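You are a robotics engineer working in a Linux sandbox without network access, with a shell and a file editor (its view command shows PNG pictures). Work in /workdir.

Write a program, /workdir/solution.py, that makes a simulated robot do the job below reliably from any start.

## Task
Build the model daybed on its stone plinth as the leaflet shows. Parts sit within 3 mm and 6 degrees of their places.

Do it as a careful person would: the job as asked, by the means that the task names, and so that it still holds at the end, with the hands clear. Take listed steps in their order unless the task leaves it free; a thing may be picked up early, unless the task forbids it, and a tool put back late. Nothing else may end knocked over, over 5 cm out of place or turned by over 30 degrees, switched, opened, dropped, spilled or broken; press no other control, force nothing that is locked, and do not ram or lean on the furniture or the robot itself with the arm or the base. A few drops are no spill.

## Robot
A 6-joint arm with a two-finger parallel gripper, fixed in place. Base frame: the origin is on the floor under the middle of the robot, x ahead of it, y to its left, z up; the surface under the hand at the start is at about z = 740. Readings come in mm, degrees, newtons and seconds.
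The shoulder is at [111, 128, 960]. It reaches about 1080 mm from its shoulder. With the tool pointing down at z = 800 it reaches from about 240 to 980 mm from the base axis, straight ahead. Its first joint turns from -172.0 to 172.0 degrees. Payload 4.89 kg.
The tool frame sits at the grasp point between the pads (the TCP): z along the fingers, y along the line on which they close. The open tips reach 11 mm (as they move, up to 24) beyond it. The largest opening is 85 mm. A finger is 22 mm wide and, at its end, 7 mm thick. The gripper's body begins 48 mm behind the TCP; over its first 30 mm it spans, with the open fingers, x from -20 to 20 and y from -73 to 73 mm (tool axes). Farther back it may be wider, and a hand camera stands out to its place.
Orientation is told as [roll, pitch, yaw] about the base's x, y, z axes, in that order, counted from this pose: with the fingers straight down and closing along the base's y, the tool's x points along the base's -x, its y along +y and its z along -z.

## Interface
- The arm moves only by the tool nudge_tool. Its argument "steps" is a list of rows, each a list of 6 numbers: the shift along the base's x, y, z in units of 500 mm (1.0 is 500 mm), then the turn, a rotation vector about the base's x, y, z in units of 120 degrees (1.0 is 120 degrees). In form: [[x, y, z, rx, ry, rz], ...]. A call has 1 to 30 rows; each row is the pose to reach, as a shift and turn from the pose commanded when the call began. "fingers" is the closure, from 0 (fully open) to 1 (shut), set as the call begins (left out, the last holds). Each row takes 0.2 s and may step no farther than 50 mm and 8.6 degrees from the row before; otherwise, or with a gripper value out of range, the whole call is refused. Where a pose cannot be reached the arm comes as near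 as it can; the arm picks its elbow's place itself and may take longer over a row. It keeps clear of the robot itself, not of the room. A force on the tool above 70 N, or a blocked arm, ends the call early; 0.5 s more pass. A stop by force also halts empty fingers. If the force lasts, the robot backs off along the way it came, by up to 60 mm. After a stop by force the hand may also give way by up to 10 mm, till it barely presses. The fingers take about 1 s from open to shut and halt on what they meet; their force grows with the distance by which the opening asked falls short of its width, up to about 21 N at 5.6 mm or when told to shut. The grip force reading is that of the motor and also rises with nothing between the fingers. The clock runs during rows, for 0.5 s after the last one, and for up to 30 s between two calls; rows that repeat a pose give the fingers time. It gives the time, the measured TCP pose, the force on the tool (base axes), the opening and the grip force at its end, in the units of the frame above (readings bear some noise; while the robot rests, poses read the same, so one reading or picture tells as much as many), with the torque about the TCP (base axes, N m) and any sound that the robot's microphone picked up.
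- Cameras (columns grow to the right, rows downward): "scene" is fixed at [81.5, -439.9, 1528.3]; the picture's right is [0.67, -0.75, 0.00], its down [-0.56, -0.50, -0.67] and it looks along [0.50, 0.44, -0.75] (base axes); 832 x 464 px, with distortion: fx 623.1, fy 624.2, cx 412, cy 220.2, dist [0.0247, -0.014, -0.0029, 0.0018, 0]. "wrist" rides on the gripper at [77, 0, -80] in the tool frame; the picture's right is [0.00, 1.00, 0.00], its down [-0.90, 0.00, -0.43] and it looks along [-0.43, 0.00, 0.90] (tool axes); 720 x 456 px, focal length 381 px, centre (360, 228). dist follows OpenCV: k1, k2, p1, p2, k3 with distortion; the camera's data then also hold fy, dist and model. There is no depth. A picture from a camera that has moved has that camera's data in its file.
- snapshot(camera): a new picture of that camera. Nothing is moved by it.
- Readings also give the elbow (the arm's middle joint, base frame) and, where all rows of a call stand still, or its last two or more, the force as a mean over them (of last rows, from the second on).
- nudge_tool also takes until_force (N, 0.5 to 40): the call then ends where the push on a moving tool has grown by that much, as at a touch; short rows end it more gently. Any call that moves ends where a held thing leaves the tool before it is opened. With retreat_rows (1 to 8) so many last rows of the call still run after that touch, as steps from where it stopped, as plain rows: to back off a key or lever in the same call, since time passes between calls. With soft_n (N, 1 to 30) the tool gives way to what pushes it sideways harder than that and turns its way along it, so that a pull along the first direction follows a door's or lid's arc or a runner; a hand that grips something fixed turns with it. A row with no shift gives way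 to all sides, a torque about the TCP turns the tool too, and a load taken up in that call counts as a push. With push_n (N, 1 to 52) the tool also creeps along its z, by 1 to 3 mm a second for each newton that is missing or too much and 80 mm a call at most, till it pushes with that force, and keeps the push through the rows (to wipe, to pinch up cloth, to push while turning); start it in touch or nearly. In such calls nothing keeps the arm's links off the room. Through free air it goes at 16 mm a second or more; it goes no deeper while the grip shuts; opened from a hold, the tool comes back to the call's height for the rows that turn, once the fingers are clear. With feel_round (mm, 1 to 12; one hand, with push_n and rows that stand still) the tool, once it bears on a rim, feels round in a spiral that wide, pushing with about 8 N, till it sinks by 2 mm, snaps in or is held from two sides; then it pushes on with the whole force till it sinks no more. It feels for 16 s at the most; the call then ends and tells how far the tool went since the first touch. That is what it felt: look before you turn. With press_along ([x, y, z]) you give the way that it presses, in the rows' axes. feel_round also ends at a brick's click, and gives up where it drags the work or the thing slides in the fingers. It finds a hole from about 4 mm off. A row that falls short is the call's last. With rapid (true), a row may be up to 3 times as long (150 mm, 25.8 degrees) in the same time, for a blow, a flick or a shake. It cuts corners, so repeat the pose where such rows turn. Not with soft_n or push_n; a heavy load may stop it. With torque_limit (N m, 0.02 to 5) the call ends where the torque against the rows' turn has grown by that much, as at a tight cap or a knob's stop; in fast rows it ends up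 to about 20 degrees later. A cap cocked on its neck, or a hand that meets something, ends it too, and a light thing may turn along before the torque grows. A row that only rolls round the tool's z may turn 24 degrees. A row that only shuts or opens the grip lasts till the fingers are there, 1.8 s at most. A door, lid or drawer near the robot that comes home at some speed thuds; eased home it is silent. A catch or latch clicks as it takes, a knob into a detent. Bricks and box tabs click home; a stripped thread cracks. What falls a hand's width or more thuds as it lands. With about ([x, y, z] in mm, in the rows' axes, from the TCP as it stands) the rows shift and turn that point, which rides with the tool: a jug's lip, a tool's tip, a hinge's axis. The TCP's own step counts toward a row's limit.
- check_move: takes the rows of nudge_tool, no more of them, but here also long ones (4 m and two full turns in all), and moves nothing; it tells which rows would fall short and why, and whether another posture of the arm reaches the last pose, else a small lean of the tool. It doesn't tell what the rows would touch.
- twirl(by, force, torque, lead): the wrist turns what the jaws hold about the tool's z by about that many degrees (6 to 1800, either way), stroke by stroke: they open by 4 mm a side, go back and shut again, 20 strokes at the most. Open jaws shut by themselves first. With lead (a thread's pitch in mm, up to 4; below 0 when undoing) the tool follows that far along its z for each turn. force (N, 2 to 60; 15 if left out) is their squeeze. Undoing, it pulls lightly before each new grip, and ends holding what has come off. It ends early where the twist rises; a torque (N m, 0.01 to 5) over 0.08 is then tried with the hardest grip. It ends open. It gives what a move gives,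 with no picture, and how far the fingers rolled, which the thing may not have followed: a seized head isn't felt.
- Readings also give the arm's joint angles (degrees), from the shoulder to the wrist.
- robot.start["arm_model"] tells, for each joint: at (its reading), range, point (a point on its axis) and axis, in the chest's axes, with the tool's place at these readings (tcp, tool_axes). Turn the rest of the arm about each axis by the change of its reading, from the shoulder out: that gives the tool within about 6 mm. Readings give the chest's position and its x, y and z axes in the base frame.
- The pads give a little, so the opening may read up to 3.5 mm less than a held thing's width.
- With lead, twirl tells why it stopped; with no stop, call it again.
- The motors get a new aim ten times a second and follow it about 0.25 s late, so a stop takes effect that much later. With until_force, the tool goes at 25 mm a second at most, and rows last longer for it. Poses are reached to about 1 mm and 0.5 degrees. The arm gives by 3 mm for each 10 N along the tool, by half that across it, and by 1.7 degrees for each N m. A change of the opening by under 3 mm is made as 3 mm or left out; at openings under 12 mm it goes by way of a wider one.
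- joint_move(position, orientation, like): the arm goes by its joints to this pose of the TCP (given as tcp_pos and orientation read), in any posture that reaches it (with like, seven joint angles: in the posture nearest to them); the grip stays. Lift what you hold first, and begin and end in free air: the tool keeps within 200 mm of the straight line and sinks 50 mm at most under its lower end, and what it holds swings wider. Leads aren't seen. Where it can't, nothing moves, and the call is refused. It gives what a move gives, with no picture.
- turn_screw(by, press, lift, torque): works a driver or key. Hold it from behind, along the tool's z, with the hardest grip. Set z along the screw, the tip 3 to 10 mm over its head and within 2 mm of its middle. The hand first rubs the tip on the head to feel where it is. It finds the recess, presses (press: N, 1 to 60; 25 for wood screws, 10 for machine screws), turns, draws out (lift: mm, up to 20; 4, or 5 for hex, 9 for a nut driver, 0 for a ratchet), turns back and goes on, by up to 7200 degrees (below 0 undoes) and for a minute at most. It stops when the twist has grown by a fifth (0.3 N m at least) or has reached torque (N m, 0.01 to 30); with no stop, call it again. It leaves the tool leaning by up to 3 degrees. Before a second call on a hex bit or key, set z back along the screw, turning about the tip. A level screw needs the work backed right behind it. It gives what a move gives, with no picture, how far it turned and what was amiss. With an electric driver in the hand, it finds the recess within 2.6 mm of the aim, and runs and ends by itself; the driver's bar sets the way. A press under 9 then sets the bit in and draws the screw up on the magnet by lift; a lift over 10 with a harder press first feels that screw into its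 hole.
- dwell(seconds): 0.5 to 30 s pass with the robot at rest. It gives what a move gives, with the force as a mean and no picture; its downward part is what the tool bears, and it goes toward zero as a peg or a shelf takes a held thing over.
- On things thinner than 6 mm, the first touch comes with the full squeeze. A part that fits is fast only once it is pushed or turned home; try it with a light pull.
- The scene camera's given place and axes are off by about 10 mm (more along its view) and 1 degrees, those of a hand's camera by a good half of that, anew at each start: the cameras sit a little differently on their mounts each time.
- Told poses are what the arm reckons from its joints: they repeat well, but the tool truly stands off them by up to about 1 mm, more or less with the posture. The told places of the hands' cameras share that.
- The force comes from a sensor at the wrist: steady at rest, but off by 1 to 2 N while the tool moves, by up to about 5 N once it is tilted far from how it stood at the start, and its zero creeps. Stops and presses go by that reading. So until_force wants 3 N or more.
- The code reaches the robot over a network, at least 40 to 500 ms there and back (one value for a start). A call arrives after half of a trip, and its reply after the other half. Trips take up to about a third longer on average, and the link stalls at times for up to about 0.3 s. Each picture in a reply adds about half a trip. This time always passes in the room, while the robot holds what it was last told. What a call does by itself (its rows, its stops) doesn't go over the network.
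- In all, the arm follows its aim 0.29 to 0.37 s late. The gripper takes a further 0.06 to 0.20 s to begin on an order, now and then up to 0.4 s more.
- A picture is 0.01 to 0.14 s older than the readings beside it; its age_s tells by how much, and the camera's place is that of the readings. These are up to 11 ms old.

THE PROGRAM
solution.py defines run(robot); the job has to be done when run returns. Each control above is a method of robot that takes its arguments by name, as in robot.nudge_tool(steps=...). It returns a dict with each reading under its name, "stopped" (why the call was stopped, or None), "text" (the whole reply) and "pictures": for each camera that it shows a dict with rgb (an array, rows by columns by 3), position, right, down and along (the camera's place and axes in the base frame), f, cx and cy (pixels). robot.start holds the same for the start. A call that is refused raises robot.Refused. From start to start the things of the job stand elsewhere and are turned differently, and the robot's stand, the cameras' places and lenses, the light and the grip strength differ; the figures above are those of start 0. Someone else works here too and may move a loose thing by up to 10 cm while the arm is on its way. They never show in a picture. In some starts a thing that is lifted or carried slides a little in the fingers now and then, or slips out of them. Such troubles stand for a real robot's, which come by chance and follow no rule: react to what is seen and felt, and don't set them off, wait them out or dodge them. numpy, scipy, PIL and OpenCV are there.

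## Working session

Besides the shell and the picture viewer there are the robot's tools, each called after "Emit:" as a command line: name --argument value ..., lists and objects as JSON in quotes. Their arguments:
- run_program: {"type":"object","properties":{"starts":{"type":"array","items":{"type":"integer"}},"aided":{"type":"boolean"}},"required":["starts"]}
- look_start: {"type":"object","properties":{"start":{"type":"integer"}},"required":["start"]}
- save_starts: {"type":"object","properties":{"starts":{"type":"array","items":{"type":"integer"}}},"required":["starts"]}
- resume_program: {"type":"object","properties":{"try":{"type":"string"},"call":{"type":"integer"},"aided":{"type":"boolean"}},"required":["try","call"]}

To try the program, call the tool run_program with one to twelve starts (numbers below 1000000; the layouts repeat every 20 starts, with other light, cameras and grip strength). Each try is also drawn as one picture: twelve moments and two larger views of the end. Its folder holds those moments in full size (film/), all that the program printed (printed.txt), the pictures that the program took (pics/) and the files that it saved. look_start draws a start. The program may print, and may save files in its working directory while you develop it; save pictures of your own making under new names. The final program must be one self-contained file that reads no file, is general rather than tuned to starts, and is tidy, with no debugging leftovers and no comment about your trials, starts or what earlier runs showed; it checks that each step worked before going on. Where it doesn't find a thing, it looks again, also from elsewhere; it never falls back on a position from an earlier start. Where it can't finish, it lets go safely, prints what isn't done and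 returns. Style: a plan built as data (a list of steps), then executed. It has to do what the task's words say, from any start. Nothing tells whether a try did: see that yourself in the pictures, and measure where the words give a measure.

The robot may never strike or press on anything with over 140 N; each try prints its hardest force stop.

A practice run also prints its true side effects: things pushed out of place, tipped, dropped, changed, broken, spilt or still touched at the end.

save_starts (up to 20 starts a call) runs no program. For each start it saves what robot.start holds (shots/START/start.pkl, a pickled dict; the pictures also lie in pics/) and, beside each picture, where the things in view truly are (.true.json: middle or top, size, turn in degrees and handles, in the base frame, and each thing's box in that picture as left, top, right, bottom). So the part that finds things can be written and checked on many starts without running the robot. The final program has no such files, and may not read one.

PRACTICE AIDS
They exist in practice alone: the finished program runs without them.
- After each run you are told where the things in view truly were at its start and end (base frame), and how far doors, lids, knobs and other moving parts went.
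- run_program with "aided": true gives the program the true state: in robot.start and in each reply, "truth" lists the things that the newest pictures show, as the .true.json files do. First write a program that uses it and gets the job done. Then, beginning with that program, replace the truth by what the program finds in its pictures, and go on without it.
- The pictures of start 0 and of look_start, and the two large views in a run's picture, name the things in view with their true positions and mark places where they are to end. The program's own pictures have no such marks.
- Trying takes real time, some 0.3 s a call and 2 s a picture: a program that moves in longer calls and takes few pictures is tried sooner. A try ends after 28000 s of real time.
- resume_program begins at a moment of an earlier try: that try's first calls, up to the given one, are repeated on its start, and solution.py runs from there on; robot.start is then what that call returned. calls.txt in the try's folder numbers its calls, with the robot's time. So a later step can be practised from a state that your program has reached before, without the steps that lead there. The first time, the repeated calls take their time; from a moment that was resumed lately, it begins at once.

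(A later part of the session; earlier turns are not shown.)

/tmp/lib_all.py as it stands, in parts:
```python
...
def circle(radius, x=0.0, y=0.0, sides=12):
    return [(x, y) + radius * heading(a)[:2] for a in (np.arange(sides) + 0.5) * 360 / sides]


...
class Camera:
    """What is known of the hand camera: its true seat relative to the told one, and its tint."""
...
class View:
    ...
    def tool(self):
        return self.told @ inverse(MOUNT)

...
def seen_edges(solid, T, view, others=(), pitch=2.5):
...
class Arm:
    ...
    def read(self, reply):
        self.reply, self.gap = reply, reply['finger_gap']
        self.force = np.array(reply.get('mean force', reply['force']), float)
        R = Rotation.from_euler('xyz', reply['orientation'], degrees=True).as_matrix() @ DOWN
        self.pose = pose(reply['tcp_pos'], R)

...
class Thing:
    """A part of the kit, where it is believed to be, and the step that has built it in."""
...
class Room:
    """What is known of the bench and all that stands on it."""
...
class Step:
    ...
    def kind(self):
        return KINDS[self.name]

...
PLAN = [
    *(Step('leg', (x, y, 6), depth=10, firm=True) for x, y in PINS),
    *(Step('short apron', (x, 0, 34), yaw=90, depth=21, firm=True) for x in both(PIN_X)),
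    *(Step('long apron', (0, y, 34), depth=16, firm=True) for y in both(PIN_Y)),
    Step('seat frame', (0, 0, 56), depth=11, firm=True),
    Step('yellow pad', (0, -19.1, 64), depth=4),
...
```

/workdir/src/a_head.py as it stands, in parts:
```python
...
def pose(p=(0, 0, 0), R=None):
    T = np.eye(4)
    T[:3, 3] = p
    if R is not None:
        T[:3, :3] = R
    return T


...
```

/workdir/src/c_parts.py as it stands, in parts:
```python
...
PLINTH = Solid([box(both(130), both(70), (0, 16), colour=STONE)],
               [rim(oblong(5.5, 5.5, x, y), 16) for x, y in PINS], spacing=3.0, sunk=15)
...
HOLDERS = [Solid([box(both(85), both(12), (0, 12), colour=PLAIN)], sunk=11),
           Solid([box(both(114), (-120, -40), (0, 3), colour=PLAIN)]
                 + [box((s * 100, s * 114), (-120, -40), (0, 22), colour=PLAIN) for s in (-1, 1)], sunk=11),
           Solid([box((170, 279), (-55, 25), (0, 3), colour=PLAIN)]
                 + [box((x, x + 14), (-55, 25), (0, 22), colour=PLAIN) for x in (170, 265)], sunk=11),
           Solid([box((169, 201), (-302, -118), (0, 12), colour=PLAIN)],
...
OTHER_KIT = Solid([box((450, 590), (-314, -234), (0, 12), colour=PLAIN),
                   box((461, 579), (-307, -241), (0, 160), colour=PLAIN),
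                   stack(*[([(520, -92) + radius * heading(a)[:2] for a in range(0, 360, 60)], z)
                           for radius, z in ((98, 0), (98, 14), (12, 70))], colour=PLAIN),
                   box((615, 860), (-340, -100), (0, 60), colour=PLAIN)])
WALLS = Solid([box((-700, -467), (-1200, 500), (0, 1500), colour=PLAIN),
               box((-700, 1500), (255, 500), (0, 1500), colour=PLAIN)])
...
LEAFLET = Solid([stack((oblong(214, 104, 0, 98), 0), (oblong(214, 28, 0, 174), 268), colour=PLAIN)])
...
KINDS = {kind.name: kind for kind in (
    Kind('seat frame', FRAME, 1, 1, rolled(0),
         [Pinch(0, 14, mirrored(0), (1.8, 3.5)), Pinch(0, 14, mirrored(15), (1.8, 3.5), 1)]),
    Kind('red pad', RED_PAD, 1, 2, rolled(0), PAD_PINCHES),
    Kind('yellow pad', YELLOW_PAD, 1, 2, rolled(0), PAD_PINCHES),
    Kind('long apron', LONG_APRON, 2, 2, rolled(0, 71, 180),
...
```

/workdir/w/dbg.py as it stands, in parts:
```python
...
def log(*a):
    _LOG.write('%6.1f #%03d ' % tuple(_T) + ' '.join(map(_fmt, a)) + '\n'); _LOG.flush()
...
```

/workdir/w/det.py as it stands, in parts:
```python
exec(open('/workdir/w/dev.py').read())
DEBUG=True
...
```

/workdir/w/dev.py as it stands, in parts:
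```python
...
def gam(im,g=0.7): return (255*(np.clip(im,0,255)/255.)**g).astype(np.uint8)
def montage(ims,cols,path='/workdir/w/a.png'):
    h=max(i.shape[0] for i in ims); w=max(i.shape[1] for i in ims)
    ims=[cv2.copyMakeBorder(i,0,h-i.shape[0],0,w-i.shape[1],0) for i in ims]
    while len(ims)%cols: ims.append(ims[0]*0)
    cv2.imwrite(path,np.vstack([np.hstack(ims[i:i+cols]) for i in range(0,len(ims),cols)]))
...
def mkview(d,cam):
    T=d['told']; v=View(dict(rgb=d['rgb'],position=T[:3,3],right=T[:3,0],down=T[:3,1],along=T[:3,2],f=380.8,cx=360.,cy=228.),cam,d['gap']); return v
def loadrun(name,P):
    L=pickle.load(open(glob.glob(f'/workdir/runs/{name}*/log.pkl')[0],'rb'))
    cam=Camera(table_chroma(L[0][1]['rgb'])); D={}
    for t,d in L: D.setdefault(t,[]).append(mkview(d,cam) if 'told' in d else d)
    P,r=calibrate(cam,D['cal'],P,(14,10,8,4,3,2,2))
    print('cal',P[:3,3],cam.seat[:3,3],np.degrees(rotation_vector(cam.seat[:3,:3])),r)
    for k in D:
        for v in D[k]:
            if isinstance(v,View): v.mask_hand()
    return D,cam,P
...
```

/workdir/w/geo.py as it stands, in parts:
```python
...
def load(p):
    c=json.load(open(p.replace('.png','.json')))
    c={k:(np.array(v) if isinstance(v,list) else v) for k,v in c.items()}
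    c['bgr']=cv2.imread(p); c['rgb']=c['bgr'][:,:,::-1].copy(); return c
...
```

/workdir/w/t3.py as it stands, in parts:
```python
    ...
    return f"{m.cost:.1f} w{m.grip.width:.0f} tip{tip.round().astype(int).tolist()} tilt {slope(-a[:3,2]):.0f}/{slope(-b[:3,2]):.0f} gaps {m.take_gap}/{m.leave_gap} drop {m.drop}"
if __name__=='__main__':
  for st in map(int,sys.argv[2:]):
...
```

```bash
cd /workdir; cut -c1-150 runs/011_start12/log.txt | sed 's/  */ /g' | head -130
```

```text
 21.4 #008 plinth [646.45 179.53 740.39] 89.08 misfit 0.25 seat [-4.87 7.17 9.41]
 65.9 #028 found seat frame [662.63 404.17 746. ] -1 tilt 0 0.89
 65.9 #028 found red pad [437.53 469.77 748.54] 140 tilt 0 0.76
 65.9 #028 found yellow pad [742.67 526.47 746. ] 176 tilt 0 0.72
 65.9 #028 found long apron [750.39 182.65 755.84] 90 tilt 0 0.89
 65.9 #028 found long apron [800.83 182.54 756.44] 90 tilt 0 0.84
 65.9 #028 found backrest [857.05 181.77 762.5 ] 90 tilt 0 0.71
 65.9 #028 found low table [420.49 -33.24 752. ] 90 tilt 0 0.81
 65.9 #028 found short apron [ 958.46 -110.3 752.67] 95 tilt 0 0.91
 65.9 #028 found short apron [865.32 -42.14 762.19] 89 tilt 0 0.74
 65.9 #028 found armrest [605.3 -66.24 759.9 ] 0 tilt 0 0.76
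 65.9 #028 found armrest [ 604.72 -111.67 760.66] 0 tilt 0 0.74
 65.9 #028 found bolster [ 606.07 -209.19 747.4 ] 84 tilt 0 0.73
 65.9 #028 found bolster [ 439.45 -127.7 747.4 ] 86 tilt 0 0.71
 65.9 #028 found cushion [ 854.03 -152.5 746.8 ] 1 tilt 0 0.77
 65.9 #028 found cushion [ 770.45 -142.82 746.8 ] 160 tilt 0 0.72
 65.9 #028 found leg [ 800.8 -208.76 770.5 ] -12 tilt 0 0.91
 65.9 #028 found leg [770.48 -88.63 770.5 ] 52 tilt 0 0.84
 65.9 #028 found leg [518.4 201.43 770.5 ] 12 tilt 0 0.80
 65.9 #028 found leg [857.42 39.16 770.5 ] 166 tilt 0 0.73
 65.9 #028 missing []
 65.9 #028 STEP leg (-104.00 -45.00 6) from [518. 201. 771.] cost 0.1 w18 tip[0, 4, 19] tilt 0/0 gaps 36/30 drop 0.0
 89.1 #029 confirm [-0.11 -0.25 0.03] 1.47 0.86
 95.8 #029 took short 0.18 error [ 0.09 -0.44 0.28] gap 18.00 force [ 0.12 -0.28 0.44]
 97.3 #030 held [ 0.14 -0.17 -0.59 0.04 0.06 0. ] 0.59 0.80
 104.3 #030 !stopped stopped in row 30: the held thing left the tool; the commanded pose is now the measured one
 105.8 #030 PRINT Trying again: the leg is not in the fingers
 120.6 #034 check seat frame [662.63 404.17 746. ] (0.85 0.11) 0.98
 120.6 #034 check red pad [437.53 469.77 748.54] (1.91 0.38) 0.94
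 120.6 #034 check long apron [750.39 182.65 755.84] (0.63 0.09) 1.02
 120.6 #034 check long apron [800.83 182.54 756.44] (0.73 0.19) 1.00
 120.6 #034 missing ['leg']
 120.6 #034 STEP leg (-104.00 -45.00 6) from [ 801. -209. 771.] cost 0.1 w18 tip[0, 4, 19] tilt 0/0 gaps 36/30 drop 0.0
 128.1 #035 confirm [0.53 0.26 0.08] 0.05 0.90
 134.7 #035 took short 0.42 error [-0.35 -0.26 0.62] gap 18.00 force [ 0.55 -0.47 0.77]
 136.2 #036 held [ 0.23 -0.17 -0.77 -0.27 -0.03 0.05] 0.31 0.57
 139.9 #037 held [-0.7 0.04 -0.2 -0.01 0.93 -0. ] -0.11 -0.03
 139.9 #037 model [-0.73 0.32 0.12] 0.03 1.03
 139.9 #037 miss [1.58 2.22 1.65]
 141.4 #038 held [-0.2 0. 0.01 0. -0.62 0.02] -0.02 -0.02
 141.4 #038 model [-0.1 0.12 0.1 ] 0.01 1.08
 141.4 #038 miss [0.19 0.62 0.67]
 142.7 #038 !stopped stopped in row 3: the force on the tool changed by as much as was asked; the commanded pose now lies on the row's line, as far 
 142.7 #039 held [-0.21 0.06 -0.31 0. -0.75 0. ] -0.05 -0.04
 142.7 #039 model [ 0.04 -0.06 0.03] 0.02 1.12
 142.7 #039 miss [0.66 1.21 9.85]
 144.2 #040 held [-0.97 0.07 0.11 0.02 -0.65 0. ] -0.08 -0.05
 144.2 #040 model [ 0.16 -0.11 0.05] 0.06 1.14
 144.2 #040 miss [0.37 0.37 9.36]
 145.5 #040 !stopped stopped in row 3: the force on the tool changed by as much as was asked; the commanded pose now lies on the row's line, as far 
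 145.5 #040 in short 18.56 force [ 0.7 -2.2 -8.7] at [-0.05 -0.23 18.61 -0.45 0.14 0.17]
 147.7 #041 held [ 0.63 0. -0.2 0. 2.2 -0. ] -0.07 0.03
 147.7 #041 model [-0.14 0.2 -0.02] 0.05 1.17
 147.7 #041 miss [0.41 0.89 6.08]
 149.1 #042 held [-0.24 0.08 -0.3 0.02 0.04 -0. ] -0.01 0.06
 149.1 #042 model [-0.04 -0.09 0.08] 0.03 1.17
 149.1 #042 miss [0.5 0.78 4.13]
 150.6 #043 held [ 1.99 0.52 0.55 0.18 1.19 -0.04] -0.08 0.21
 150.6 #043 model [-0.04 0.11 -0.02] 0.01 1.21
 150.6 #043 miss [0.76 1.67 1.2 ]
 152.0 #044 held [-0.1 0.28 0.61 0.06 -0.95 0.01] 0.10 0.22
 152.0 #044 model [-0.17 0.03 0.12] 0.01 1.19
 152.0 #044 miss [0.5 0.47 2.15]
 155.5 #044 !stopped stopped in row 3: the force on the tool changed by as much as was asked; the commanded pose now lies on the row's line, as far 
 155.5 #044 in short 11.02 force [ 3.1 -3. 1.7] at [ 0.11 -0.33 11.05 -0.26 -0.2 0.04]
 157.6 #045 held [ 0.56 0.02 0.58 0.03 0.7 -0.01] 0.10 0.22
 157.6 #045 model [ 1.34 0.12 -0.01] 0.48 0.27
 157.6 #045 PRINT Trying again: the plinth is not where it was
 163.6 #046 held [ 0.12 -0.1 1.27 -0.03 -2.43 -0. ] -0.04 0.10
 166.6 #046 !stopped stopped in row 5: the force on the tool changed by as much as was asked; the commanded pose now lies on the row's line, as far 
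 166.6 #046 set down 10.56 [0.3 0.1 0.6]
 176.4 #048 model [-0.84 -0.03 -0.32] 0.57 1.03
 176.4 #048 STEP leg (-104.00 -45.00 6) from [770. -89. 771.] cost 0.1 w18 tip[0, 4, 19] tilt 0/0 gaps 36/30 drop 0.0
 180.7 #049 confirm [1. 0.18 0.03] 0.53 0.92
 188.8 #049 took short 0.58 error [0.63 0.06 0.58] gap 18.00 force [ 0.4 -1.04 0.59]
 190.2 #050 held [ 0.31 -0.19 -0.72 -0.03 -0. 0.02] 0.57 0.72
 196.2 #051 held [-0.03 -0.04 -0.04 0.01 -0.09 0.01] 0.72 0.73
 196.2 #051 model [-0.34 0.23 -0.25] 0.04 1.07
 196.2 #051 miss [0.15 1.22 0.19]
 197.8 #052 held [-0.05 -0.01 0. -0.08 -0.08 0.02] 0.59 0.60
 197.8 #052 model [ 0.11 -0.14 0.03] 0.01 1.05
 197.8 #052 miss [0.35 0.4 0.36]
 199.9 #052 in short 0.24 force [-1.3 -1. 7. ] at [ 0.1 -0.42 0.24 0.01 0.04 0.02]
 203.1 #053 model [ 0. -0.12 -0.1 ] 0.08 0.95
 203.1 #053 inspect [ 0.05 -0.11 0.18 0.03 0.06 0.05] 0.90 0.90
 203.1 #053 STEP leg (-104.00 45.00 6) from [857. 39. 771.] cost 0.1 w18 tip[0, -4, 19] tilt 0/0 gaps 36/30 drop 0.0
 212.1 #054 confirm [-0.04 1.2 0.03] 1.41 0.88
 218.6 #054 took short -0.33 error [-0.03 0.59 -0.33] gap 18.00 force [ 0.29 0.07 -0.03]
 220.1 #055 held [ 0.17 -0.28 -0.86 0.1 0.16 -0.05] 0.46 0.87
 228.5 #056 held [ 0.33 -0.03 0.92 -0.13 -0.03 0.04] 0.15 0.82
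 228.5 #056 model [-0.28 0.55 0.15] 0.04 0.86
 228.5 #056 miss [0.19 1.06 1.4 ]
 230.2 #057 held [-0.08 0.07 0.16 -0.07 0.12 0.03] 0.68 0.69
 230.2 #057 model [ 0.05 -0.03 0.17] 0.00 0.91
 230.2 #057 miss [0.74 0.33 0.86]
 231.7 #058 held [-0.06 0.04 0.2 -0.05 0.19 0.04] 0.69 0.68
 231.7 #058 model [-0.12 -0.02 -0.01] 0.07 0.90
 231.7 #058 miss [0.71 0.35 0.46]
 233.2 #059 held [-0.11 0.08 0.27 -0.08 0.29 0.03] 0.67 0.66
 233.2 #059 model [0.07 0.05 0.01] 0.01 0.90
 233.2 #059 miss [0.49 0.15 0.36]
 235.2 #059 in short 0.85 force [-1.2 -0.8 6. ] at [-0.2 0.01 0.86 0.17 -0.07 -0.14]
 238.4 #060 model [ 0.01 -0.02 -0.19] 0.16 0.90
 238.4 #060 inspect [-0.03 0.08 0.21 0.16 -0.02 -0.53] 0.90 0.91
 238.4 #060 STEP leg (104.00 -45.00 6) from [ 802. -208. 780.] cost 0.2 w18 tip[0, 4, 19] tilt 3/0 gaps 36/30 drop 0.0
 245.3 #061 confirm [ 0.18 2.85 -0.02] 0.47 0.38
 245.3 #061 PRINT Trying again: the leg is not where it was
 256.8 #065 check short apron [ 958.46 -110.3 752.67] (1.15 0.26) 1.03
 256.8 #065 check short apron [865.32 -42.14 762.19] (1.09 0.19) 0.97
 256.8 #065 check cushion [ 854.03 -152.5 746.8 ] (1.21 0.52) 0.74
 256.8 #065 check cushion [ 770.45 -142.82 746.8 ] (0.62 1.69) 0.85
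 256.8 #065 check leg [ 802.43 -207.65 780.4 ] (9.15 3.46) 0.93
 256.8 #065 missing ['leg']
 256.8 #065 STEP leg (104.00 -45.00 6) from [ 802. -206. 771.] cost 0.1 w18 tip[0, 4, 19] tilt 0/0 gaps 36/30 drop 0.0
 261.8 #066 confirm [-0.12 0.02 0.05] 0.09 0.88
 268.4 #066 took short -0.37 error [ 0.13 -0.11 0.73] gap 18.00 force [ 0.22 -0.41 -0.08]
 269.8 #067 held [ 0.07 -0.15 -0.73 0.11 0.06 -0. ] 0.32 0.57
 275.0 #068 held [ 0.02 -0.04 -0.04 0.07 0.07 -0.01] 0.60 0.60
 275.0 #068 model [ 1.01 -0.53 0.28] 0.09 1.24
 275.0 #068 miss [1.15 0.41 0.16]
 276.7 #069 held [ 0.05 -0.07 -0.06 0.05 0.14 0.02] 0.53 0.53
 276.7 #069 model [ 0.05 -0.26 0.02] 0.04 1.59
 276.7 #069 miss [0.23 0.22 0.04]
 278.8 #069 in short -0.23 force [-2.2 -0.4 7.5] at [ 0.18 0.21 -0.23 -0.11 0.02 -0.08]
 282.1 #070 model [-0.02 0.24 0.05] 0.02 0.97
 282.1 #070 inspect [ 0.11 0.05 -0.05 0.12 -0.1 -0.61] 0.93 0.93
 318.0 #087 check seat frame [662.57 403.88 746. ] (1.10 0.10) 0.89
 318.0 #087 check red pad [437.93 470.29 746. ] (2.07 0.33) 0.77
 318.0 #087 check yellow pad [742.67 526.47 746. ] (0.37 0.02) 0.73
 318.0 #087 check long apron [750.28 182.22 756.28] (0.53 0.13) 0.89
```

```bash
cd /workdir && ls runs/011_start12 runs/011_start12/pics | head -20; cat > w/rv.py <<'E'
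exec(open('/workdir/w/dev.py').read())
class Run:
    def __init__(s,name):
        s.dir=sorted(glob.glob(f'/workdir/runs/{name}*'))[-1]; s.S={}
        f=open(s.dir+'/state.pkl','rb')
        while True:
            try: d=pickle.load(f); s.S[d['n']]=d
            except Exception: break
        s.pics=sorted(glob.glob(s.dir+'/pics/*_wrist.png'),key=lambda p:int(os.path.basename(p).split('_')[0]))
        s.cam=Camera(s.S[1]['tint']); s.cam.seat=s.S[max(s.S)]['seat']
    def view(s,n):
        d=s.S[n]; off=len(s.pics)-len(s.S)
        return mkview(dict(told=d['told'],gap=d['gap'],rgb=cv2.imread(s.pics[n-1+max(off,0)])[:,:,::-1].copy()),s.cam)
    def things(s,n): return [Thing(KINDS[k],T,None if b is None else PLAN[b]) for k,T,b in s.S[n]['things']]
    def room(s,n):
        d=s.S[n]; r=Room(d['plinth']); r.bench=S=d['bench']; r.things=s.things(n)
        r.holders=[(h,S) for h in HOLDERS]; r.clutter=[(WALLS,S),(OTHER_KIT,S),(LEAFLET,S@pose((-50,50,0)))]
        return r
    def img(s,n,draw=True,crop=None,k=1):
        v=s.view(n); d=s.S[n]; im=cv2.resize(gam(v.rgb[:,:,::-1]),None,fx=k,fy=k,interpolation=cv2.INTER_CUBIC)
        items=[t.placed for t in s.things(n)]+([(PLINTH,d['plinth'])] if d['plinth'] is not None else [])
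        if d['held']:
            nm,H=d['held'][:2]; T=v.tool@H
            c=[i for i,t in enumerate(s.things(n)) if t.kind.name==nm and not t.built]
            items=[(KINDS[nm].solid,T)]+[it for i,it in enumerate(items) if not(i in c and np.linalg.norm(it[1][:3,3]-T[:3,3])<30)]
        for i,it in enumerate(items if draw else []):
            e=seen_edges(*it,v,[o for o in items if o is not it],4/k)
            if e is not None:
                for p in e.uv: cv2.circle(im,tuple(int(round(((a+.5)*k-.5)*16)) for a in p),12,(255,255,0) if d['held'] and i==0 else (0,255,0),-1,cv2.LINE_AA,4)
        if crop: im=im[crop[1]*k:crop[3]*k,crop[0]*k:crop[2]*k].copy()
        cv2.putText(im,'#%d'%n,(3,14),0,.5,(255,255,255))
        return im
if __name__=='__main__':
    import argparse
    a=argparse.ArgumentParser(); a.add_argument('run'); a.add_argument('n',type=int,nargs='+'); a.add_argument('-c',type=int,nargs=4); a.add_argument('-k',type=int,default=1); a.add_argument('-w',type=int,default=2); a.add_argument('-p',action='store_true')
    a=a.parse_args(); R=Run(a.run)
    montage([R.img(n,not a.p,a.c,a.k) for n in a.n],a.w)
E
python3 w/rv.py 011_start12 32 34 36 37
```

```text
runs/011_start12:
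calls.txt
film
film.png
log.txt
pics
printed.txt
solution.py
state.pkl

runs/011_start12/pics:
000_scene.json
000_scene.png
000_wrist.json
000_wrist.png
002_wrist.json
002_wrist.png
004_wrist.json
004_wrist.png
007_wrist.json
```

View /workdir/w/a.png

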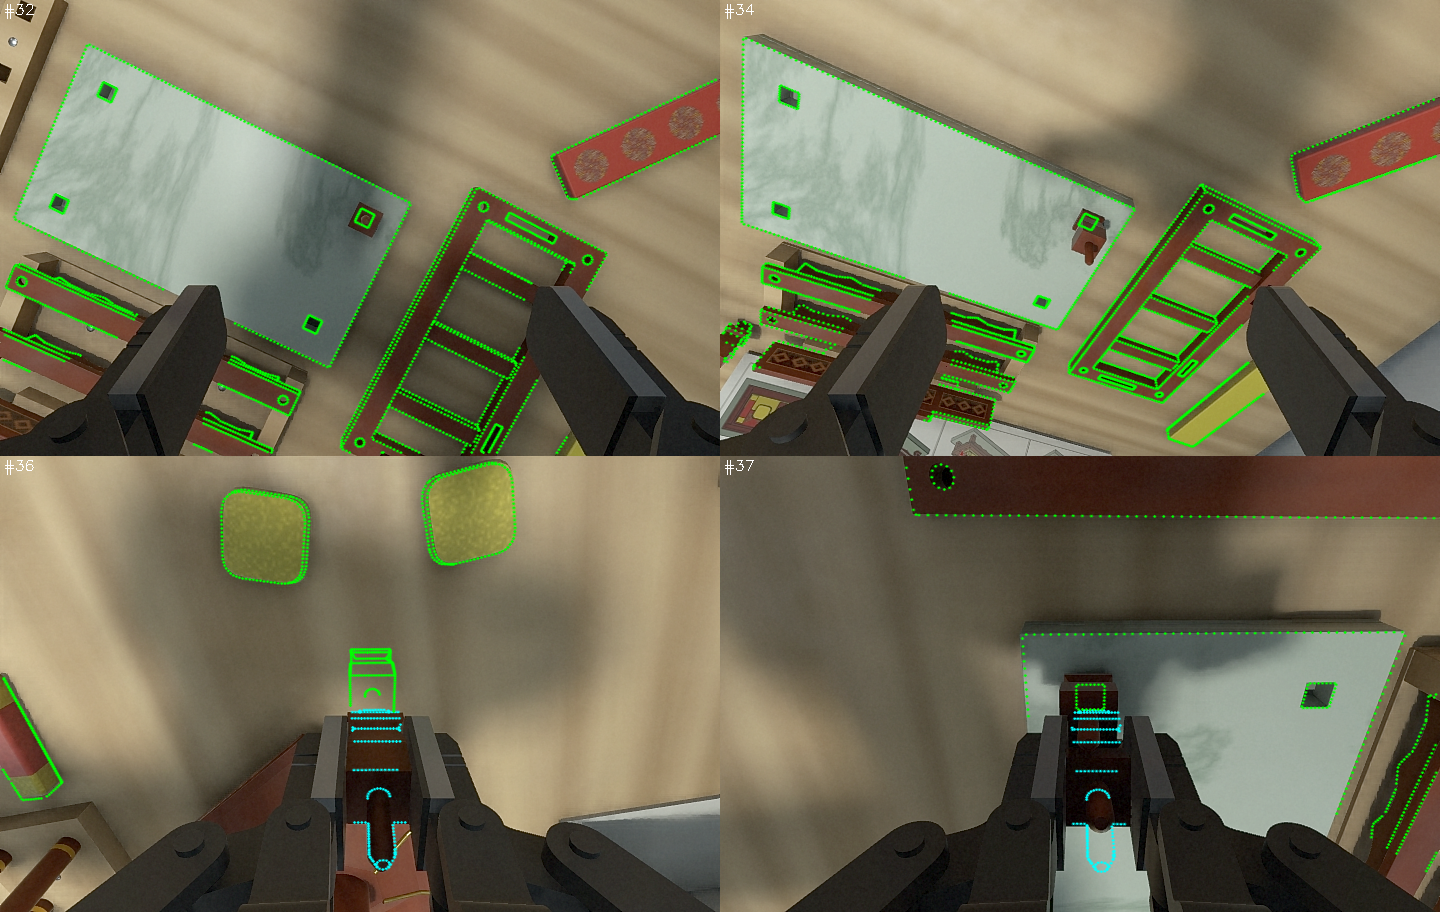

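```bash
cd /workdir && cat > w/lg.sh <<'E'
#!/bin/sh
# lg.sh run from to pattern
awk -v a=${2:-0} -v b=${3:-99999} '$1>=a && $1<=b' runs/$1*/log.txt | grep -v 'changed by as much' | grep -E "${4:-.}" | sed 's/  */ /g; s/\[ /[/g; s/^ //' | cut -c1-${5:-140}
E
chmod +x w/lg.sh; w/lg.sh 011_start12 300 900 'STEP|PRINT| in |inspect|pressed|stopped|found|sound' | head -60
```

```text
318.0 #087 PRINT Trying again: no leg is to be seen
362.7 #104 PRINT Trying again: no leg is to be seen
404.8 #121 PRINT Trying again: no leg is to be seen
446.5 #138 PRINT Trying again: no leg is to be seen
489.1 #155 PRINT Trying again: no leg is to be seen
532.1 #172 found leg [600.66 233.36 765.54] -36 tilt 90 0.59
532.1 #172 STEP leg (104.00 45.00 6) from [601. 233. 766.] cost 5.3 w18 tip[-4, 0, 19] tilt 50/40 gaps 36/30 drop 0.0
562.4 #176 in short -0.45 force [-2.5 2.5 9.8] at [0.46 0.17 -0.31 0.4 -0.19 -0.03]
565.8 #177 inspect [-0.06 0.21 -0.24 -0.03 0.21 -0.56] 0.96 0.98
565.8 #177 STEP short apron (-104.00 0 34) from [865. -43. 763.] cost 0.1 w18 tip[0, 0, 12] tilt 0/0 gaps 36/30 drop 0.0
590.4 #181 in short -0.72 force [-1.5 0.1 6.8] at [0.29 0.18 -0.73 0.07 0.01 0.15]
593.8 #182 inspect [-0.07 -0.12 -0.01 -0.22 0.37 -0. ] 0.99 0.99
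593.8 #182 STEP short apron (104.00 0 34) from [958. -110. 751.] cost 0.8 w18 tip[10, 0, 9] tilt 0/0 gaps 36/30 drop 0.0
613.1 #186 in short -1.08 force [0.1 0.2 5.4] at [0.55 0.48 -1.04 0.03 -0.23 -0.09]
616.3 #187 inspect [-0.26 0.03 -0.21 -0.08 0.57 -0.1 ] 0.96 1.00
616.3 #187 STEP long apron (0 -45.00 34) from [801. 183. 757.] cost 0.4 w18 tip[32, 0, 12] tilt 0/0 gaps 36/30 drop 0.0
642.1 #192 in short -0.37 force [-0.9 -0.3 5.9] at [-0.19 0.04 -0.4 -0.05 0.11 0.11]
645.3 #193 inspect [0.01 0.36 -0.24 -0.16 -0.04 -0.05] 0.89 0.89
645.3 #193 STEP long apron (0 45.00 34) from [750. 183. 757.] cost 0.4 w18 tip[32, 0, 12] tilt 0/0 gaps 36/30 drop 0.0
676.6 #200 in short -0.47 force [-0.8 0.2 6. ] at [0.24 -0.22 -0.57 -0.18 -0.17 0.25]
680.0 #201 inspect [0.23 5.6 0.11 0.14 0.01 0.1 ] 0.86 0.84
680.0 #201 STEP seat frame (0 0 56) from [663. 404. 746.] cost 0.2 w14 tip[0, 0, 2] tilt 0/0 gaps 32/26 drop 0.0
704.8 #208 in short 0.31 force [-1.2 -0.8 6.4] at [0.3 -0.17 0.3 0.15 -0.01 -0.08]
708.1 #209 inspect [0. -0.2 -0.01 0.15 -0.08 -0.03] 0.84 0.85
708.1 #209 STEP yellow pad (0 -19.10 64) from [743. 527. 746.] cost 0.3 w37 tip[18, 0, 6] tilt 0/0 gaps 55/49 drop 0.0
731.3 #214 in short 0.76 force [0.1 -0.9 1.4] at [-0.11 0.12 0.64 0.39 -0.31 0.03]
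734.3 #215 inspect [0.1 0.64 0.87 0.96 -0.24 -0.13] 0.73 0.96
734.3 #215 STEP red pad (0 18.60 64) from [438. 470. 748.] cost 2.7 w37 tip[18, 0, 8] tilt 0/0 gaps 55/49 drop 5.8
756.1 #221 in short 0.36 force [0.2 -0.3 0.3] at [-0.27 0.04 6.19 -0.09 0.41 0.05]
763.4 #221 pressed -0.40 [-0.7 -0.7 6.5]
764.9 #222 inspect [-1.05 -0.19 1.34 0.35 -0.18 -0.79] 0.59 0.55
764.9 #222 STEP bolster (-86 0 76) from [606. -209. 747.] cost 0.1 w15 tip[0, 0, 3] tilt 0/0 gaps 33/27 drop 0.0
770.2 #223 PRINT Trying again: the bolster lies a little differently
770.2 #223 STEP bolster (-86 0 76) from [606. -212. 747.] cost 0.1 w15 tip[0, 0, 3] tilt 0/0 gaps 33/27 drop 0.0
789.1 #229 in short 3.88 force [0. -0.3 2. ] at [0.26 0.14 3.88 -0.07 -0.06 0.03]
793.5 #230 in short 3.81 force [0.5 -0.4 2. ] at [-0.12 0.46 3.77 -0.07 0.61 0.05]
801.0 #233 in short 2.60 force [0.1 -0.6 3.5] at [-0.25 -0.98 2.62 -0.38 -0.27 -0.01]
805.4 #234 in short 2.71 force [0.2 -0.2 1.7] at [1.5 -0.14 2.7 0.42 0.22 -0.21]
806.5 #234 PRINT Trying again: the bolster does not go in
818.7 #235 STEP bolster (-86 0 76) from [440. -128. 747.] cost 0.1 w15 tip[0, 0, 3] tilt 0/0 gaps 33/27 drop 0.0
820.9 #236 PRINT Trying again: the bolster lies a little differently
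820.9 #236 STEP bolster (-86 0 76) from [440. -131. 747.] cost 0.1 w15 tip[0, 0, 3] tilt 0/0 gaps 33/27 drop 0.0
839.3 #241 in short 2.58 force [0.6 0.1 2.2] at [-0.32 1.12 2.59 0.06 -0.05 0.63]
843.0 #243 PRINT Trying again: the plinth is not where it was
862.1 #246 STEP bolster (-86 0 76) from [441. -131. 749.] cost 0.4 w15 tip[0, 0, 3] tilt 9/0 gaps 33/27 drop 0.0
882.9 #250 in short 3.26 force [0.6 0.5 3. ] at [0.56 0.62 3.26 0.13 0.12 0.08]
887.3 #251 in short 3.57 force [0.8 -0.4 2.1] at [-1.14 0.37 3.57 -0.17 0.02 0.08]
893.1 #253 in short 2.43 force [0.8 -0.7 1.6] at [-0.96 -0.26 2.43 0.43 0.21 -0.1 ]
```

```bash
cd /workdir && w/lg.sh 011_start0 0 900 'STEP|PRINT| in |inspect|pressed|stopped|park|shove|set down|sound' | head -75
```

```text
86.9 #028 STEP leg (-104.00 -45.00 6) from [697. -79. 771.] cost 0.1 w18 tip[4, 0, 19] tilt 0/0 gaps 36/30 drop 0.0
129.9 #032 in short 0.49 force [1. -0.2 1.3] at [-0.2 -0.29 0.49 0.03 -0.19 0.1 ]
133.3 #033 inspect [-0.03 -0.04 0.1 0. -0.08 -0.05] 0.95 0.96
133.3 #033 STEP leg (-104.00 45.00 6) from [423. 184. 771.] cost 0.1 w18 tip[0, 4, 19] tilt 0/0 gaps 36/30 drop 0.0
159.8 #037 in short 0.12 force [0.1 -0.2 1.4] at [0.3 -0.48 0.12 -0.06 -0.04 -0.22]
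163.3 #038 inspect [-0. 0.08 -0.01 0.04 0.01 -0.04] 0.98 0.97
163.3 #038 STEP leg (104.00 -45.00 6) from [818. -234. 771.] cost 0.1 w18 tip[0, 4, 19] tilt 0/0 gaps 36/30 drop 0.0
186.4 #042 in short 0.72 force [1. -0.3 1.4] at [-0.28 0.47 0.72 0.03 0.03 -0.06]
189.8 #043 inspect [-0.13 -0. 0.11 -0.01 0.08 0.04] 0.96 0.98
189.8 #043 STEP leg (104.00 45.00 6) from [596. -344. 771.] cost 0.7 w18 tip[0, 0, 19] tilt 10/10 gaps 36/30 drop 0.0
215.3 #048 in short -0.21 force [-0.3 0.3 2.3] at [0.48 -0.33 -0.15 -0.8 -0. -0.24]
218.9 #049 inspect [0.05 -0.33 -0.36 -0.14 0.06 -0.27] 0.97 0.98
218.9 #049 STEP short apron (-104.00 0 34) from [815. -142. 761.] cost 0.1 w18 tip[0, 0, 9] tilt 0/0 gaps 36/30 drop 0.0
252.6 #056 in short -1.28 force [-0.2 -0.5 5.1] at [0.4 0.22 -1.28 -0.03 0.13 -0.22]
256.4 #057 inspect [0.55 -0.11 -0.84 0.08 0.63 -0.49] 0.86 1.00
256.4 #057 STEP short apron (104.00 0 34) None
256.4 #057 park short apron from [561. -242. 751.] cost 1.4 w70 tip[0, 2, 18] tilt 0/0 gaps 85/82 drop 0
289.3 #060 set down -0.28 [0.4 -0.8 2.3]
308.2 #064 STEP short apron (104.00 0 34) from [380. -160. 751.] cost 0.1 w18 tip[0, 0, 12] tilt 1/0 gaps 36/30 drop 0.0
336.7 #070 in short -1.29 force [-0.3 -0.7 5.1] at [0.02 -0.18 -1.3 0.06 0.16 0.18]
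340.5 #071 inspect [-0.23 0.01 -0.53 -0.03 0.76 0.18] 0.94 1.02
340.5 #071 STEP long apron (0 -45.00 34) from [750. 83. 756.] cost 0.4 w18 tip[32, 0, 12] tilt 0/0 gaps 36/30 drop 0.0
376.6 #077 in short 2.84 force [0.8 -0.3 2.2] at [0.19 0.46 3.03 0.32 -0.31 -0.07]
391.2 #081 in short 16.01 force [0.6 -1.1 1.7] at [-0.87 0.79 16.08 0.14 0.09 0.11]
405.8 #085 in short 16.31 force [0.8 -1.1 1.6] at [-0.64 -0.38 16.38 0.13 -0.31 0.12]
414.3 #087 in short 16.20 force [0.8 -1.3 1.6] at [1.89 -0.44 16.12 -0.17 0.1 0.07]
415.6 #087 PRINT Trying again: the long apron does not go in
430.1 #088 set down -0.30 [-0.4 0. 3.4]
433.7 #088 STEP long apron (0 -45.00 34) from [700. 83. 756.] cost 0.4 w18 tip[32, 0, 12] tilt 0/0 gaps 36/30 drop 0.0
458.9 #092 in short 2.71 force [0.4 -1.2 1.7] at [0.02 -0.04 2.4 -0.55 0. 0.18]
473.8 #096 in short 16.10 force [0.7 -0.1 2. ] at [-0.2 1.72 16.19 0.15 -0.02 -0.24]
489.2 #100 in short 6.32 force [0.9 -1.2 1.7] at [-0.1 -1. 6.35 0.06 -0.01 -0.3 ]
504.8 #104 in short 5.19 force [0.3 -0.3 1.6] at [1.26 -1.13 4.99 -0.36 -0.29 -0.09]
506.4 #104 PRINT Trying again: the long apron does not go in
518.9 #105 set down -0.59 [1. -0.9 2.4]
522.4 #105 STEP long apron (0 -45.00 34) from [700. 84. 756.] cost 0.4 w18 tip[32, 0, 12] tilt 1/0 gaps 36/30 drop 0.0
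551.8 #111 in short -0.30 force [0.3 -0.4 1.9] at [-0.34 -0.27 -0.4 -0.17 0. 0.11]
555.3 #112 inspect [-0.02 -0.19 -0.25 -0.03 0.02 -0.04] 0.92 0.92
555.3 #112 STEP long apron (0 45.00 34) from [750. 89. 755.] cost 0.5 w18 tip[32, 0, 15] tilt 2/0 gaps 36/30 drop 0.0
585.8 #119 in short 15.77 force [0.5 -0.4 1.4] at [0.37 -0.07 15.72 0.1 0.19 -0.26]
599.0 #123 in short 15.80 force [0.6 -1.2 1.6] at [-1.03 0.4 15.95 -0.25 0.1 -0.22]
605.2 #124 in short 15.72 force [0.8 -0.2 1.6] at [-0.92 -0.53 15.81 -0.15 0.2 -0.21]
620.9 #128 in short 5.35 force [1. 0.4 1.3] at [1.21 0.78 5.4 -0.08 0.2 0.3 ]
622.5 #128 PRINT Trying again: the long apron does not go in
632.4 #129 set down -0.23 [0.1 -1.2 1.1]
636.0 #129 STEP long apron (0 45.00 34) from [751. 85. 756.] cost 0.4 w18 tip[32, 0, 12] tilt 0/0 gaps 36/30 drop 0.0
669.6 #136 in short 5.99 force [1.1 -0.4 0.8] at [-0.17 -0.16 5.9 -0.17 0.2 0.04]
683.7 #140 in short 5.86 force [0.4 -0.7 0.7] at [-1.17 -0.07 5.7 -0.3 0. 0.13]
699.7 #144 in short 1.47 force [0.1 1.2 0.9] at [-0.66 -0.74 1.43 -0.07 0.1 0.16]
703.3 #145 inspect [-0.2 -0.65 1.07 -0.17 -0. -0.01] 0.88 0.93
703.3 #145 STEP seat frame (0 0 56) from [603. 306. 746.] cost 0.2 w14 tip[0, 0, 2] tilt 0/0 gaps 32/26 drop 0.0
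739.5 #153 in short -0.06 force [0.5 -0.3 1.1] at [0.05 0.29 -0.06 0.3 -0.01 -0.02]
742.8 #154 inspect [0.19 0.05 -0.07 -0.08 0.05 -0.02] 0.84 0.84
742.8 #154 STEP yellow pad (0 -19.10 64) from [653. 414. 746.] cost 0.3 w37 tip[-18, 0, 6] tilt 0/0 gaps 55/49 drop 0.0
774.2 #161 in short -0.55 force [0.8 -0.4 1.5] at [0.3 -0.46 -0.51 -0.14 0.1 -0.23]
777.6 #162 inspect [0.35 -0.56 -0.55 -0.24 -0.03 -0.26] 0.71 0.99
777.6 #162 STEP red pad (0 18.60 64) None
777.6 #162 shove
812.8 #166 STEP red pad (0 18.60 64) from [610. 454. 746.] cost 2.7 w37 tip[-18, 0, 8] tilt 0/0 gaps 55/49 drop 5.8
835.1 #170 in short 0.24 force [-0.3 -0.3 0.6] at [0.11 -0.03 6.03 0. -0.1 -0.12]
844.4 #170 pressed -0.80 [-0.1 -1. 1.1]
846.2 #171 inspect [-0.63 0.63 1.59 1.29 -0.04 -0.38] 0.43 0.65
846.2 #171 STEP bolster (-86 0 76) from [676. -182. 747.] cost 0.1 w15 tip[0, 0, 3] tilt 0/0 gaps 33/27 drop 0.0
880.1 #178 in short 4.47 force [0.1 -0.5 2.8] at [-0.21 0. 4.5 0.1 0.19 -0.25]
890.9 #181 in short 3.64 force [-0.2 0.3 3.1] at [-0.34 0.5 3.6 0.09 -0.29 -0.12]
896.9 #182 in short 4.23 force [-0.4 -1. 3. ] at [-0.37 -0.29 4.21 0.19 -0.19 0.56]
```

```bash
cd /workdir && w/lg.sh 011_start0 340 392 | head -40; python3 w/rv.py 011_start0 73 77 81 119
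```

```text
340.5 #071 model [0.35 -0.17 -0.19] 0.14 0.90
340.5 #071 inspect [-0.23 0.01 -0.53 -0.03 0.76 0.18] 0.94 1.02
340.5 #071 STEP long apron (0 -45.00 34) from [750. 83. 756.] cost 0.4 w18 tip[32, 0, 12] tilt 0/0 gaps 36/30 drop 0.0
346.8 #072 confirm [0.08 1.02 0.1 ] 0.02 0.88
354.6 #072 took short -0.15 error [-0.51 -0.2 -0.45] gap 18.00 force [0.9 -0.19 0.67]
356.4 #073 held [-0.74 0. 0.66 -0. -0.33 0.11] 0.82 1.01
365.9 #074 held [0.19 -0.01 -0.05 -0. 0.67 -0.08] 0.91 0.92
365.9 #074 model [0.44 0.12 -0.21] 0.06 0.87
365.9 #074 miss [0.23 0.78 0.93]
368.9 #075 held [0.3 -0. 0.04 -0. 0.75 -0.1 ] 0.94 0.97
368.9 #075 model [0.02 -0.06 -0.24] 0.03 0.87
368.9 #075 miss [0.3 0.73 1.87]
371.1 #076 held [0.7 0.01 0.01 0. 0.06 -0.01] 0.90 0.94
371.1 #076 model [0.26 0.01 -0.23] 0.05 0.92
371.1 #076 miss [0.11 0.65 1.14]
373.4 #077 held [0.55 -0.01 -0. -0. 0.06 -0.02] 0.90 0.91
373.4 #077 model [0.27 -0.21 -0.2 ] 0.02 0.88
373.4 #077 miss [0.2 0.12 0.87]
376.6 #077 in short 2.84 force [0.8 -0.3 2.2] at [0.19 0.46 3.03 0.32 -0.31 -0.07]
379.6 #078 held [0.68 0.02 -0.19 -0. 1.83 -0.06] 0.82 0.92
379.6 #078 model [-0.22 0.11 -0.07] 0.04 0.94
379.6 #078 miss [0.74 1.15 4.71]
381.8 #079 held [0.78 -0.01 -0.14 0. 0.02 0. ] 0.79 0.90
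381.8 #079 model [0.07 0.07 -0.19] 0.04 0.82
381.8 #079 miss [0.58 1.05 0.66]
384.0 #080 held [1.09 -0. -0. 0. 0.03 -0.01] 0.79 0.90
384.0 #080 model [0.08 0.04 0.01] 0.02 0.85
384.0 #080 miss [0.45 0.76 0.58]
386.2 #081 held [0.26 0. 0.01 0. 0. -0. ] 0.85 0.84
386.2 #081 model [-0.17 -0.12 -0.06] 0.06 0.88
386.2 #081 miss [1.12 0.72 0.81]
391.2 #081 in short 16.01 force [0.6 -1.1 1.7] at [-0.87 0.79 16.08 0.14 0.09 0.11]
```

View /workdir/w/a.png

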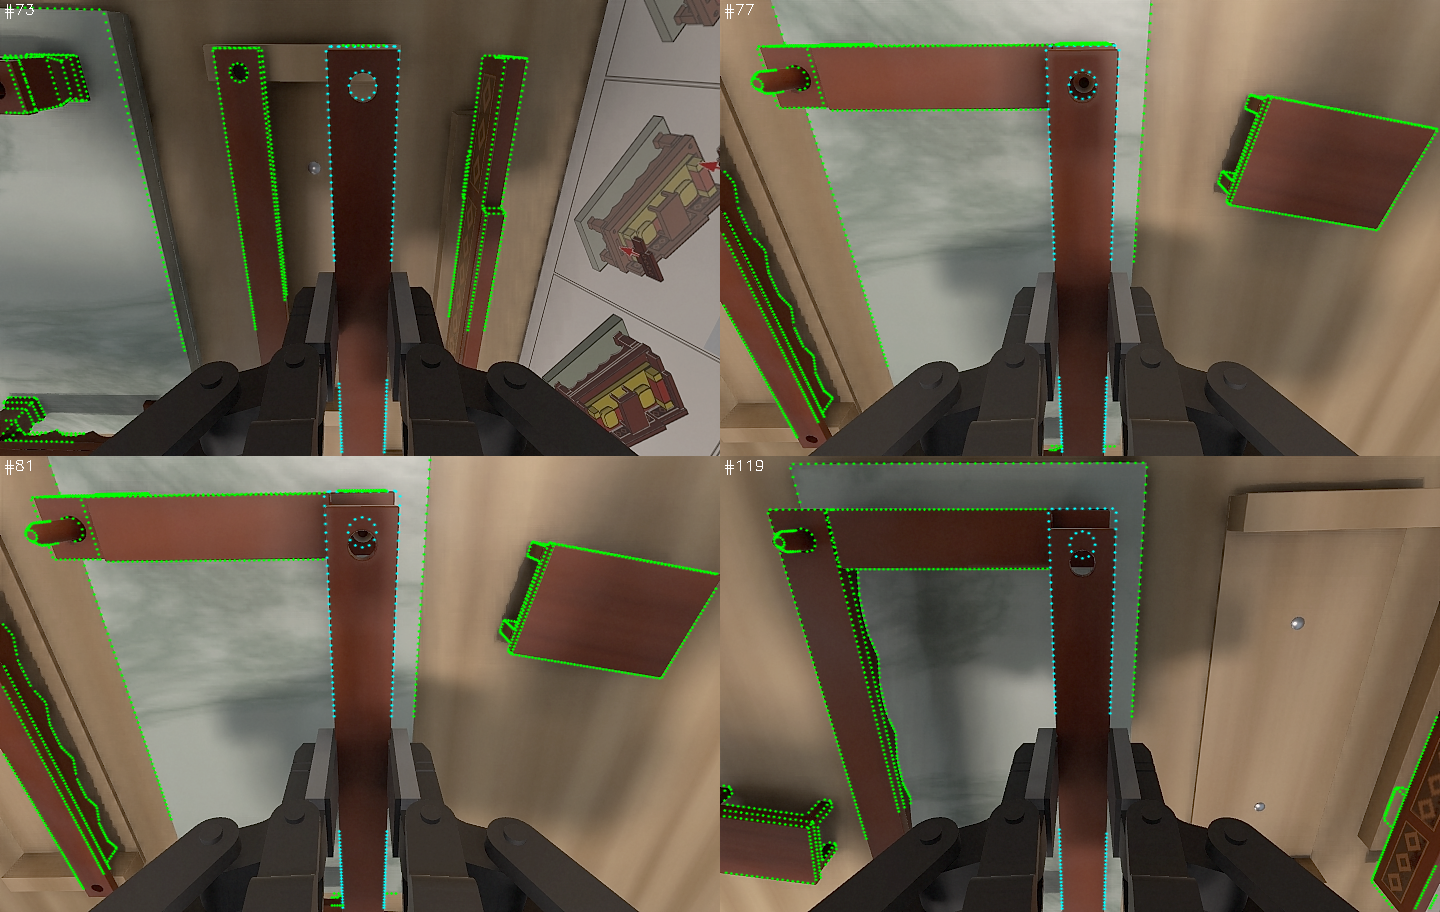

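```bash
cd /workdir && w/lg.sh 011_start12 764 790 | head -20; python3 - <<'E'
exec(open('w/rv.py').read().split("if __name__")[0])
R=Run('011_start12')
ims=[R.img(n,False,(320,225,440,425),3) for n in (55,56)]+[R.img(n,True,(300,120,440,320),3) for n in (223,224)]
ims+=[R.img(n,True,(300,150,440,350),3) for n in (225,226,228,229)]
montage(ims,4)
E
```

```text
764.9 #222 model [0.19 0.68 0. ] 0.05 0.78
764.9 #222 inspect [-1.05 -0.19 1.34 0.35 -0.18 -0.79] 0.59 0.55
764.9 #222 STEP bolster (-86 0 76) from [606. -209. 747.] cost 0.1 w15 tip[0, 0, 3] tilt 0/0 gaps 33/27 drop 0.0
770.2 #223 confirm [-0.43 -3.37 0.09] 0.12 0.61
770.2 #223 PRINT Trying again: the bolster lies a little differently
770.2 #223 STEP bolster (-86 0 76) from [606. -212. 747.] cost 0.1 w15 tip[0, 0, 3] tilt 0/0 gaps 33/27 drop 0.0
771.6 #224 confirm [0.19 0.47 0.08] 0.10 0.62
776.4 #224 took short -0.24 error [0.46 0.4 -0.24] gap 16.00 force [0.4 -0.02 1.39]
777.9 #225 held [-1.25 0.3 1.94 0.02 4.4 -0.32] 0.24 0.46
782.9 #226 held [0.44 -0.21 -1.43 0.01 2.18 -0.29] 0.41 0.50
782.9 #226 model [-0.47 -0.94 0.06] 0.05 0.75
782.9 #226 miss [0.45 0.58 2.5 ]
784.8 #227 held [0.68 0.17 -1.22 0.06 0.94 0.37] 0.48 0.58
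784.8 #227 model [0.01 0.08 0.06] 0.03 0.73
784.8 #227 miss [0.82 0.36 2.05]
786.2 #228 held [0.34 -0.23 -0.58 -0.06 0.68 -0.32] 0.54 0.57
786.2 #228 model [0.21 0.06 -0.02] 0.04 0.70
786.2 #228 miss [1.21 0.02 2. ]
787.8 #229 held [-0.03 -0.03 -0.06 -0.07 0.08 -0.13] 0.54 0.55
787.8 #229 model [-0.2 -0.02 -0.03] 0.05 0.69
```

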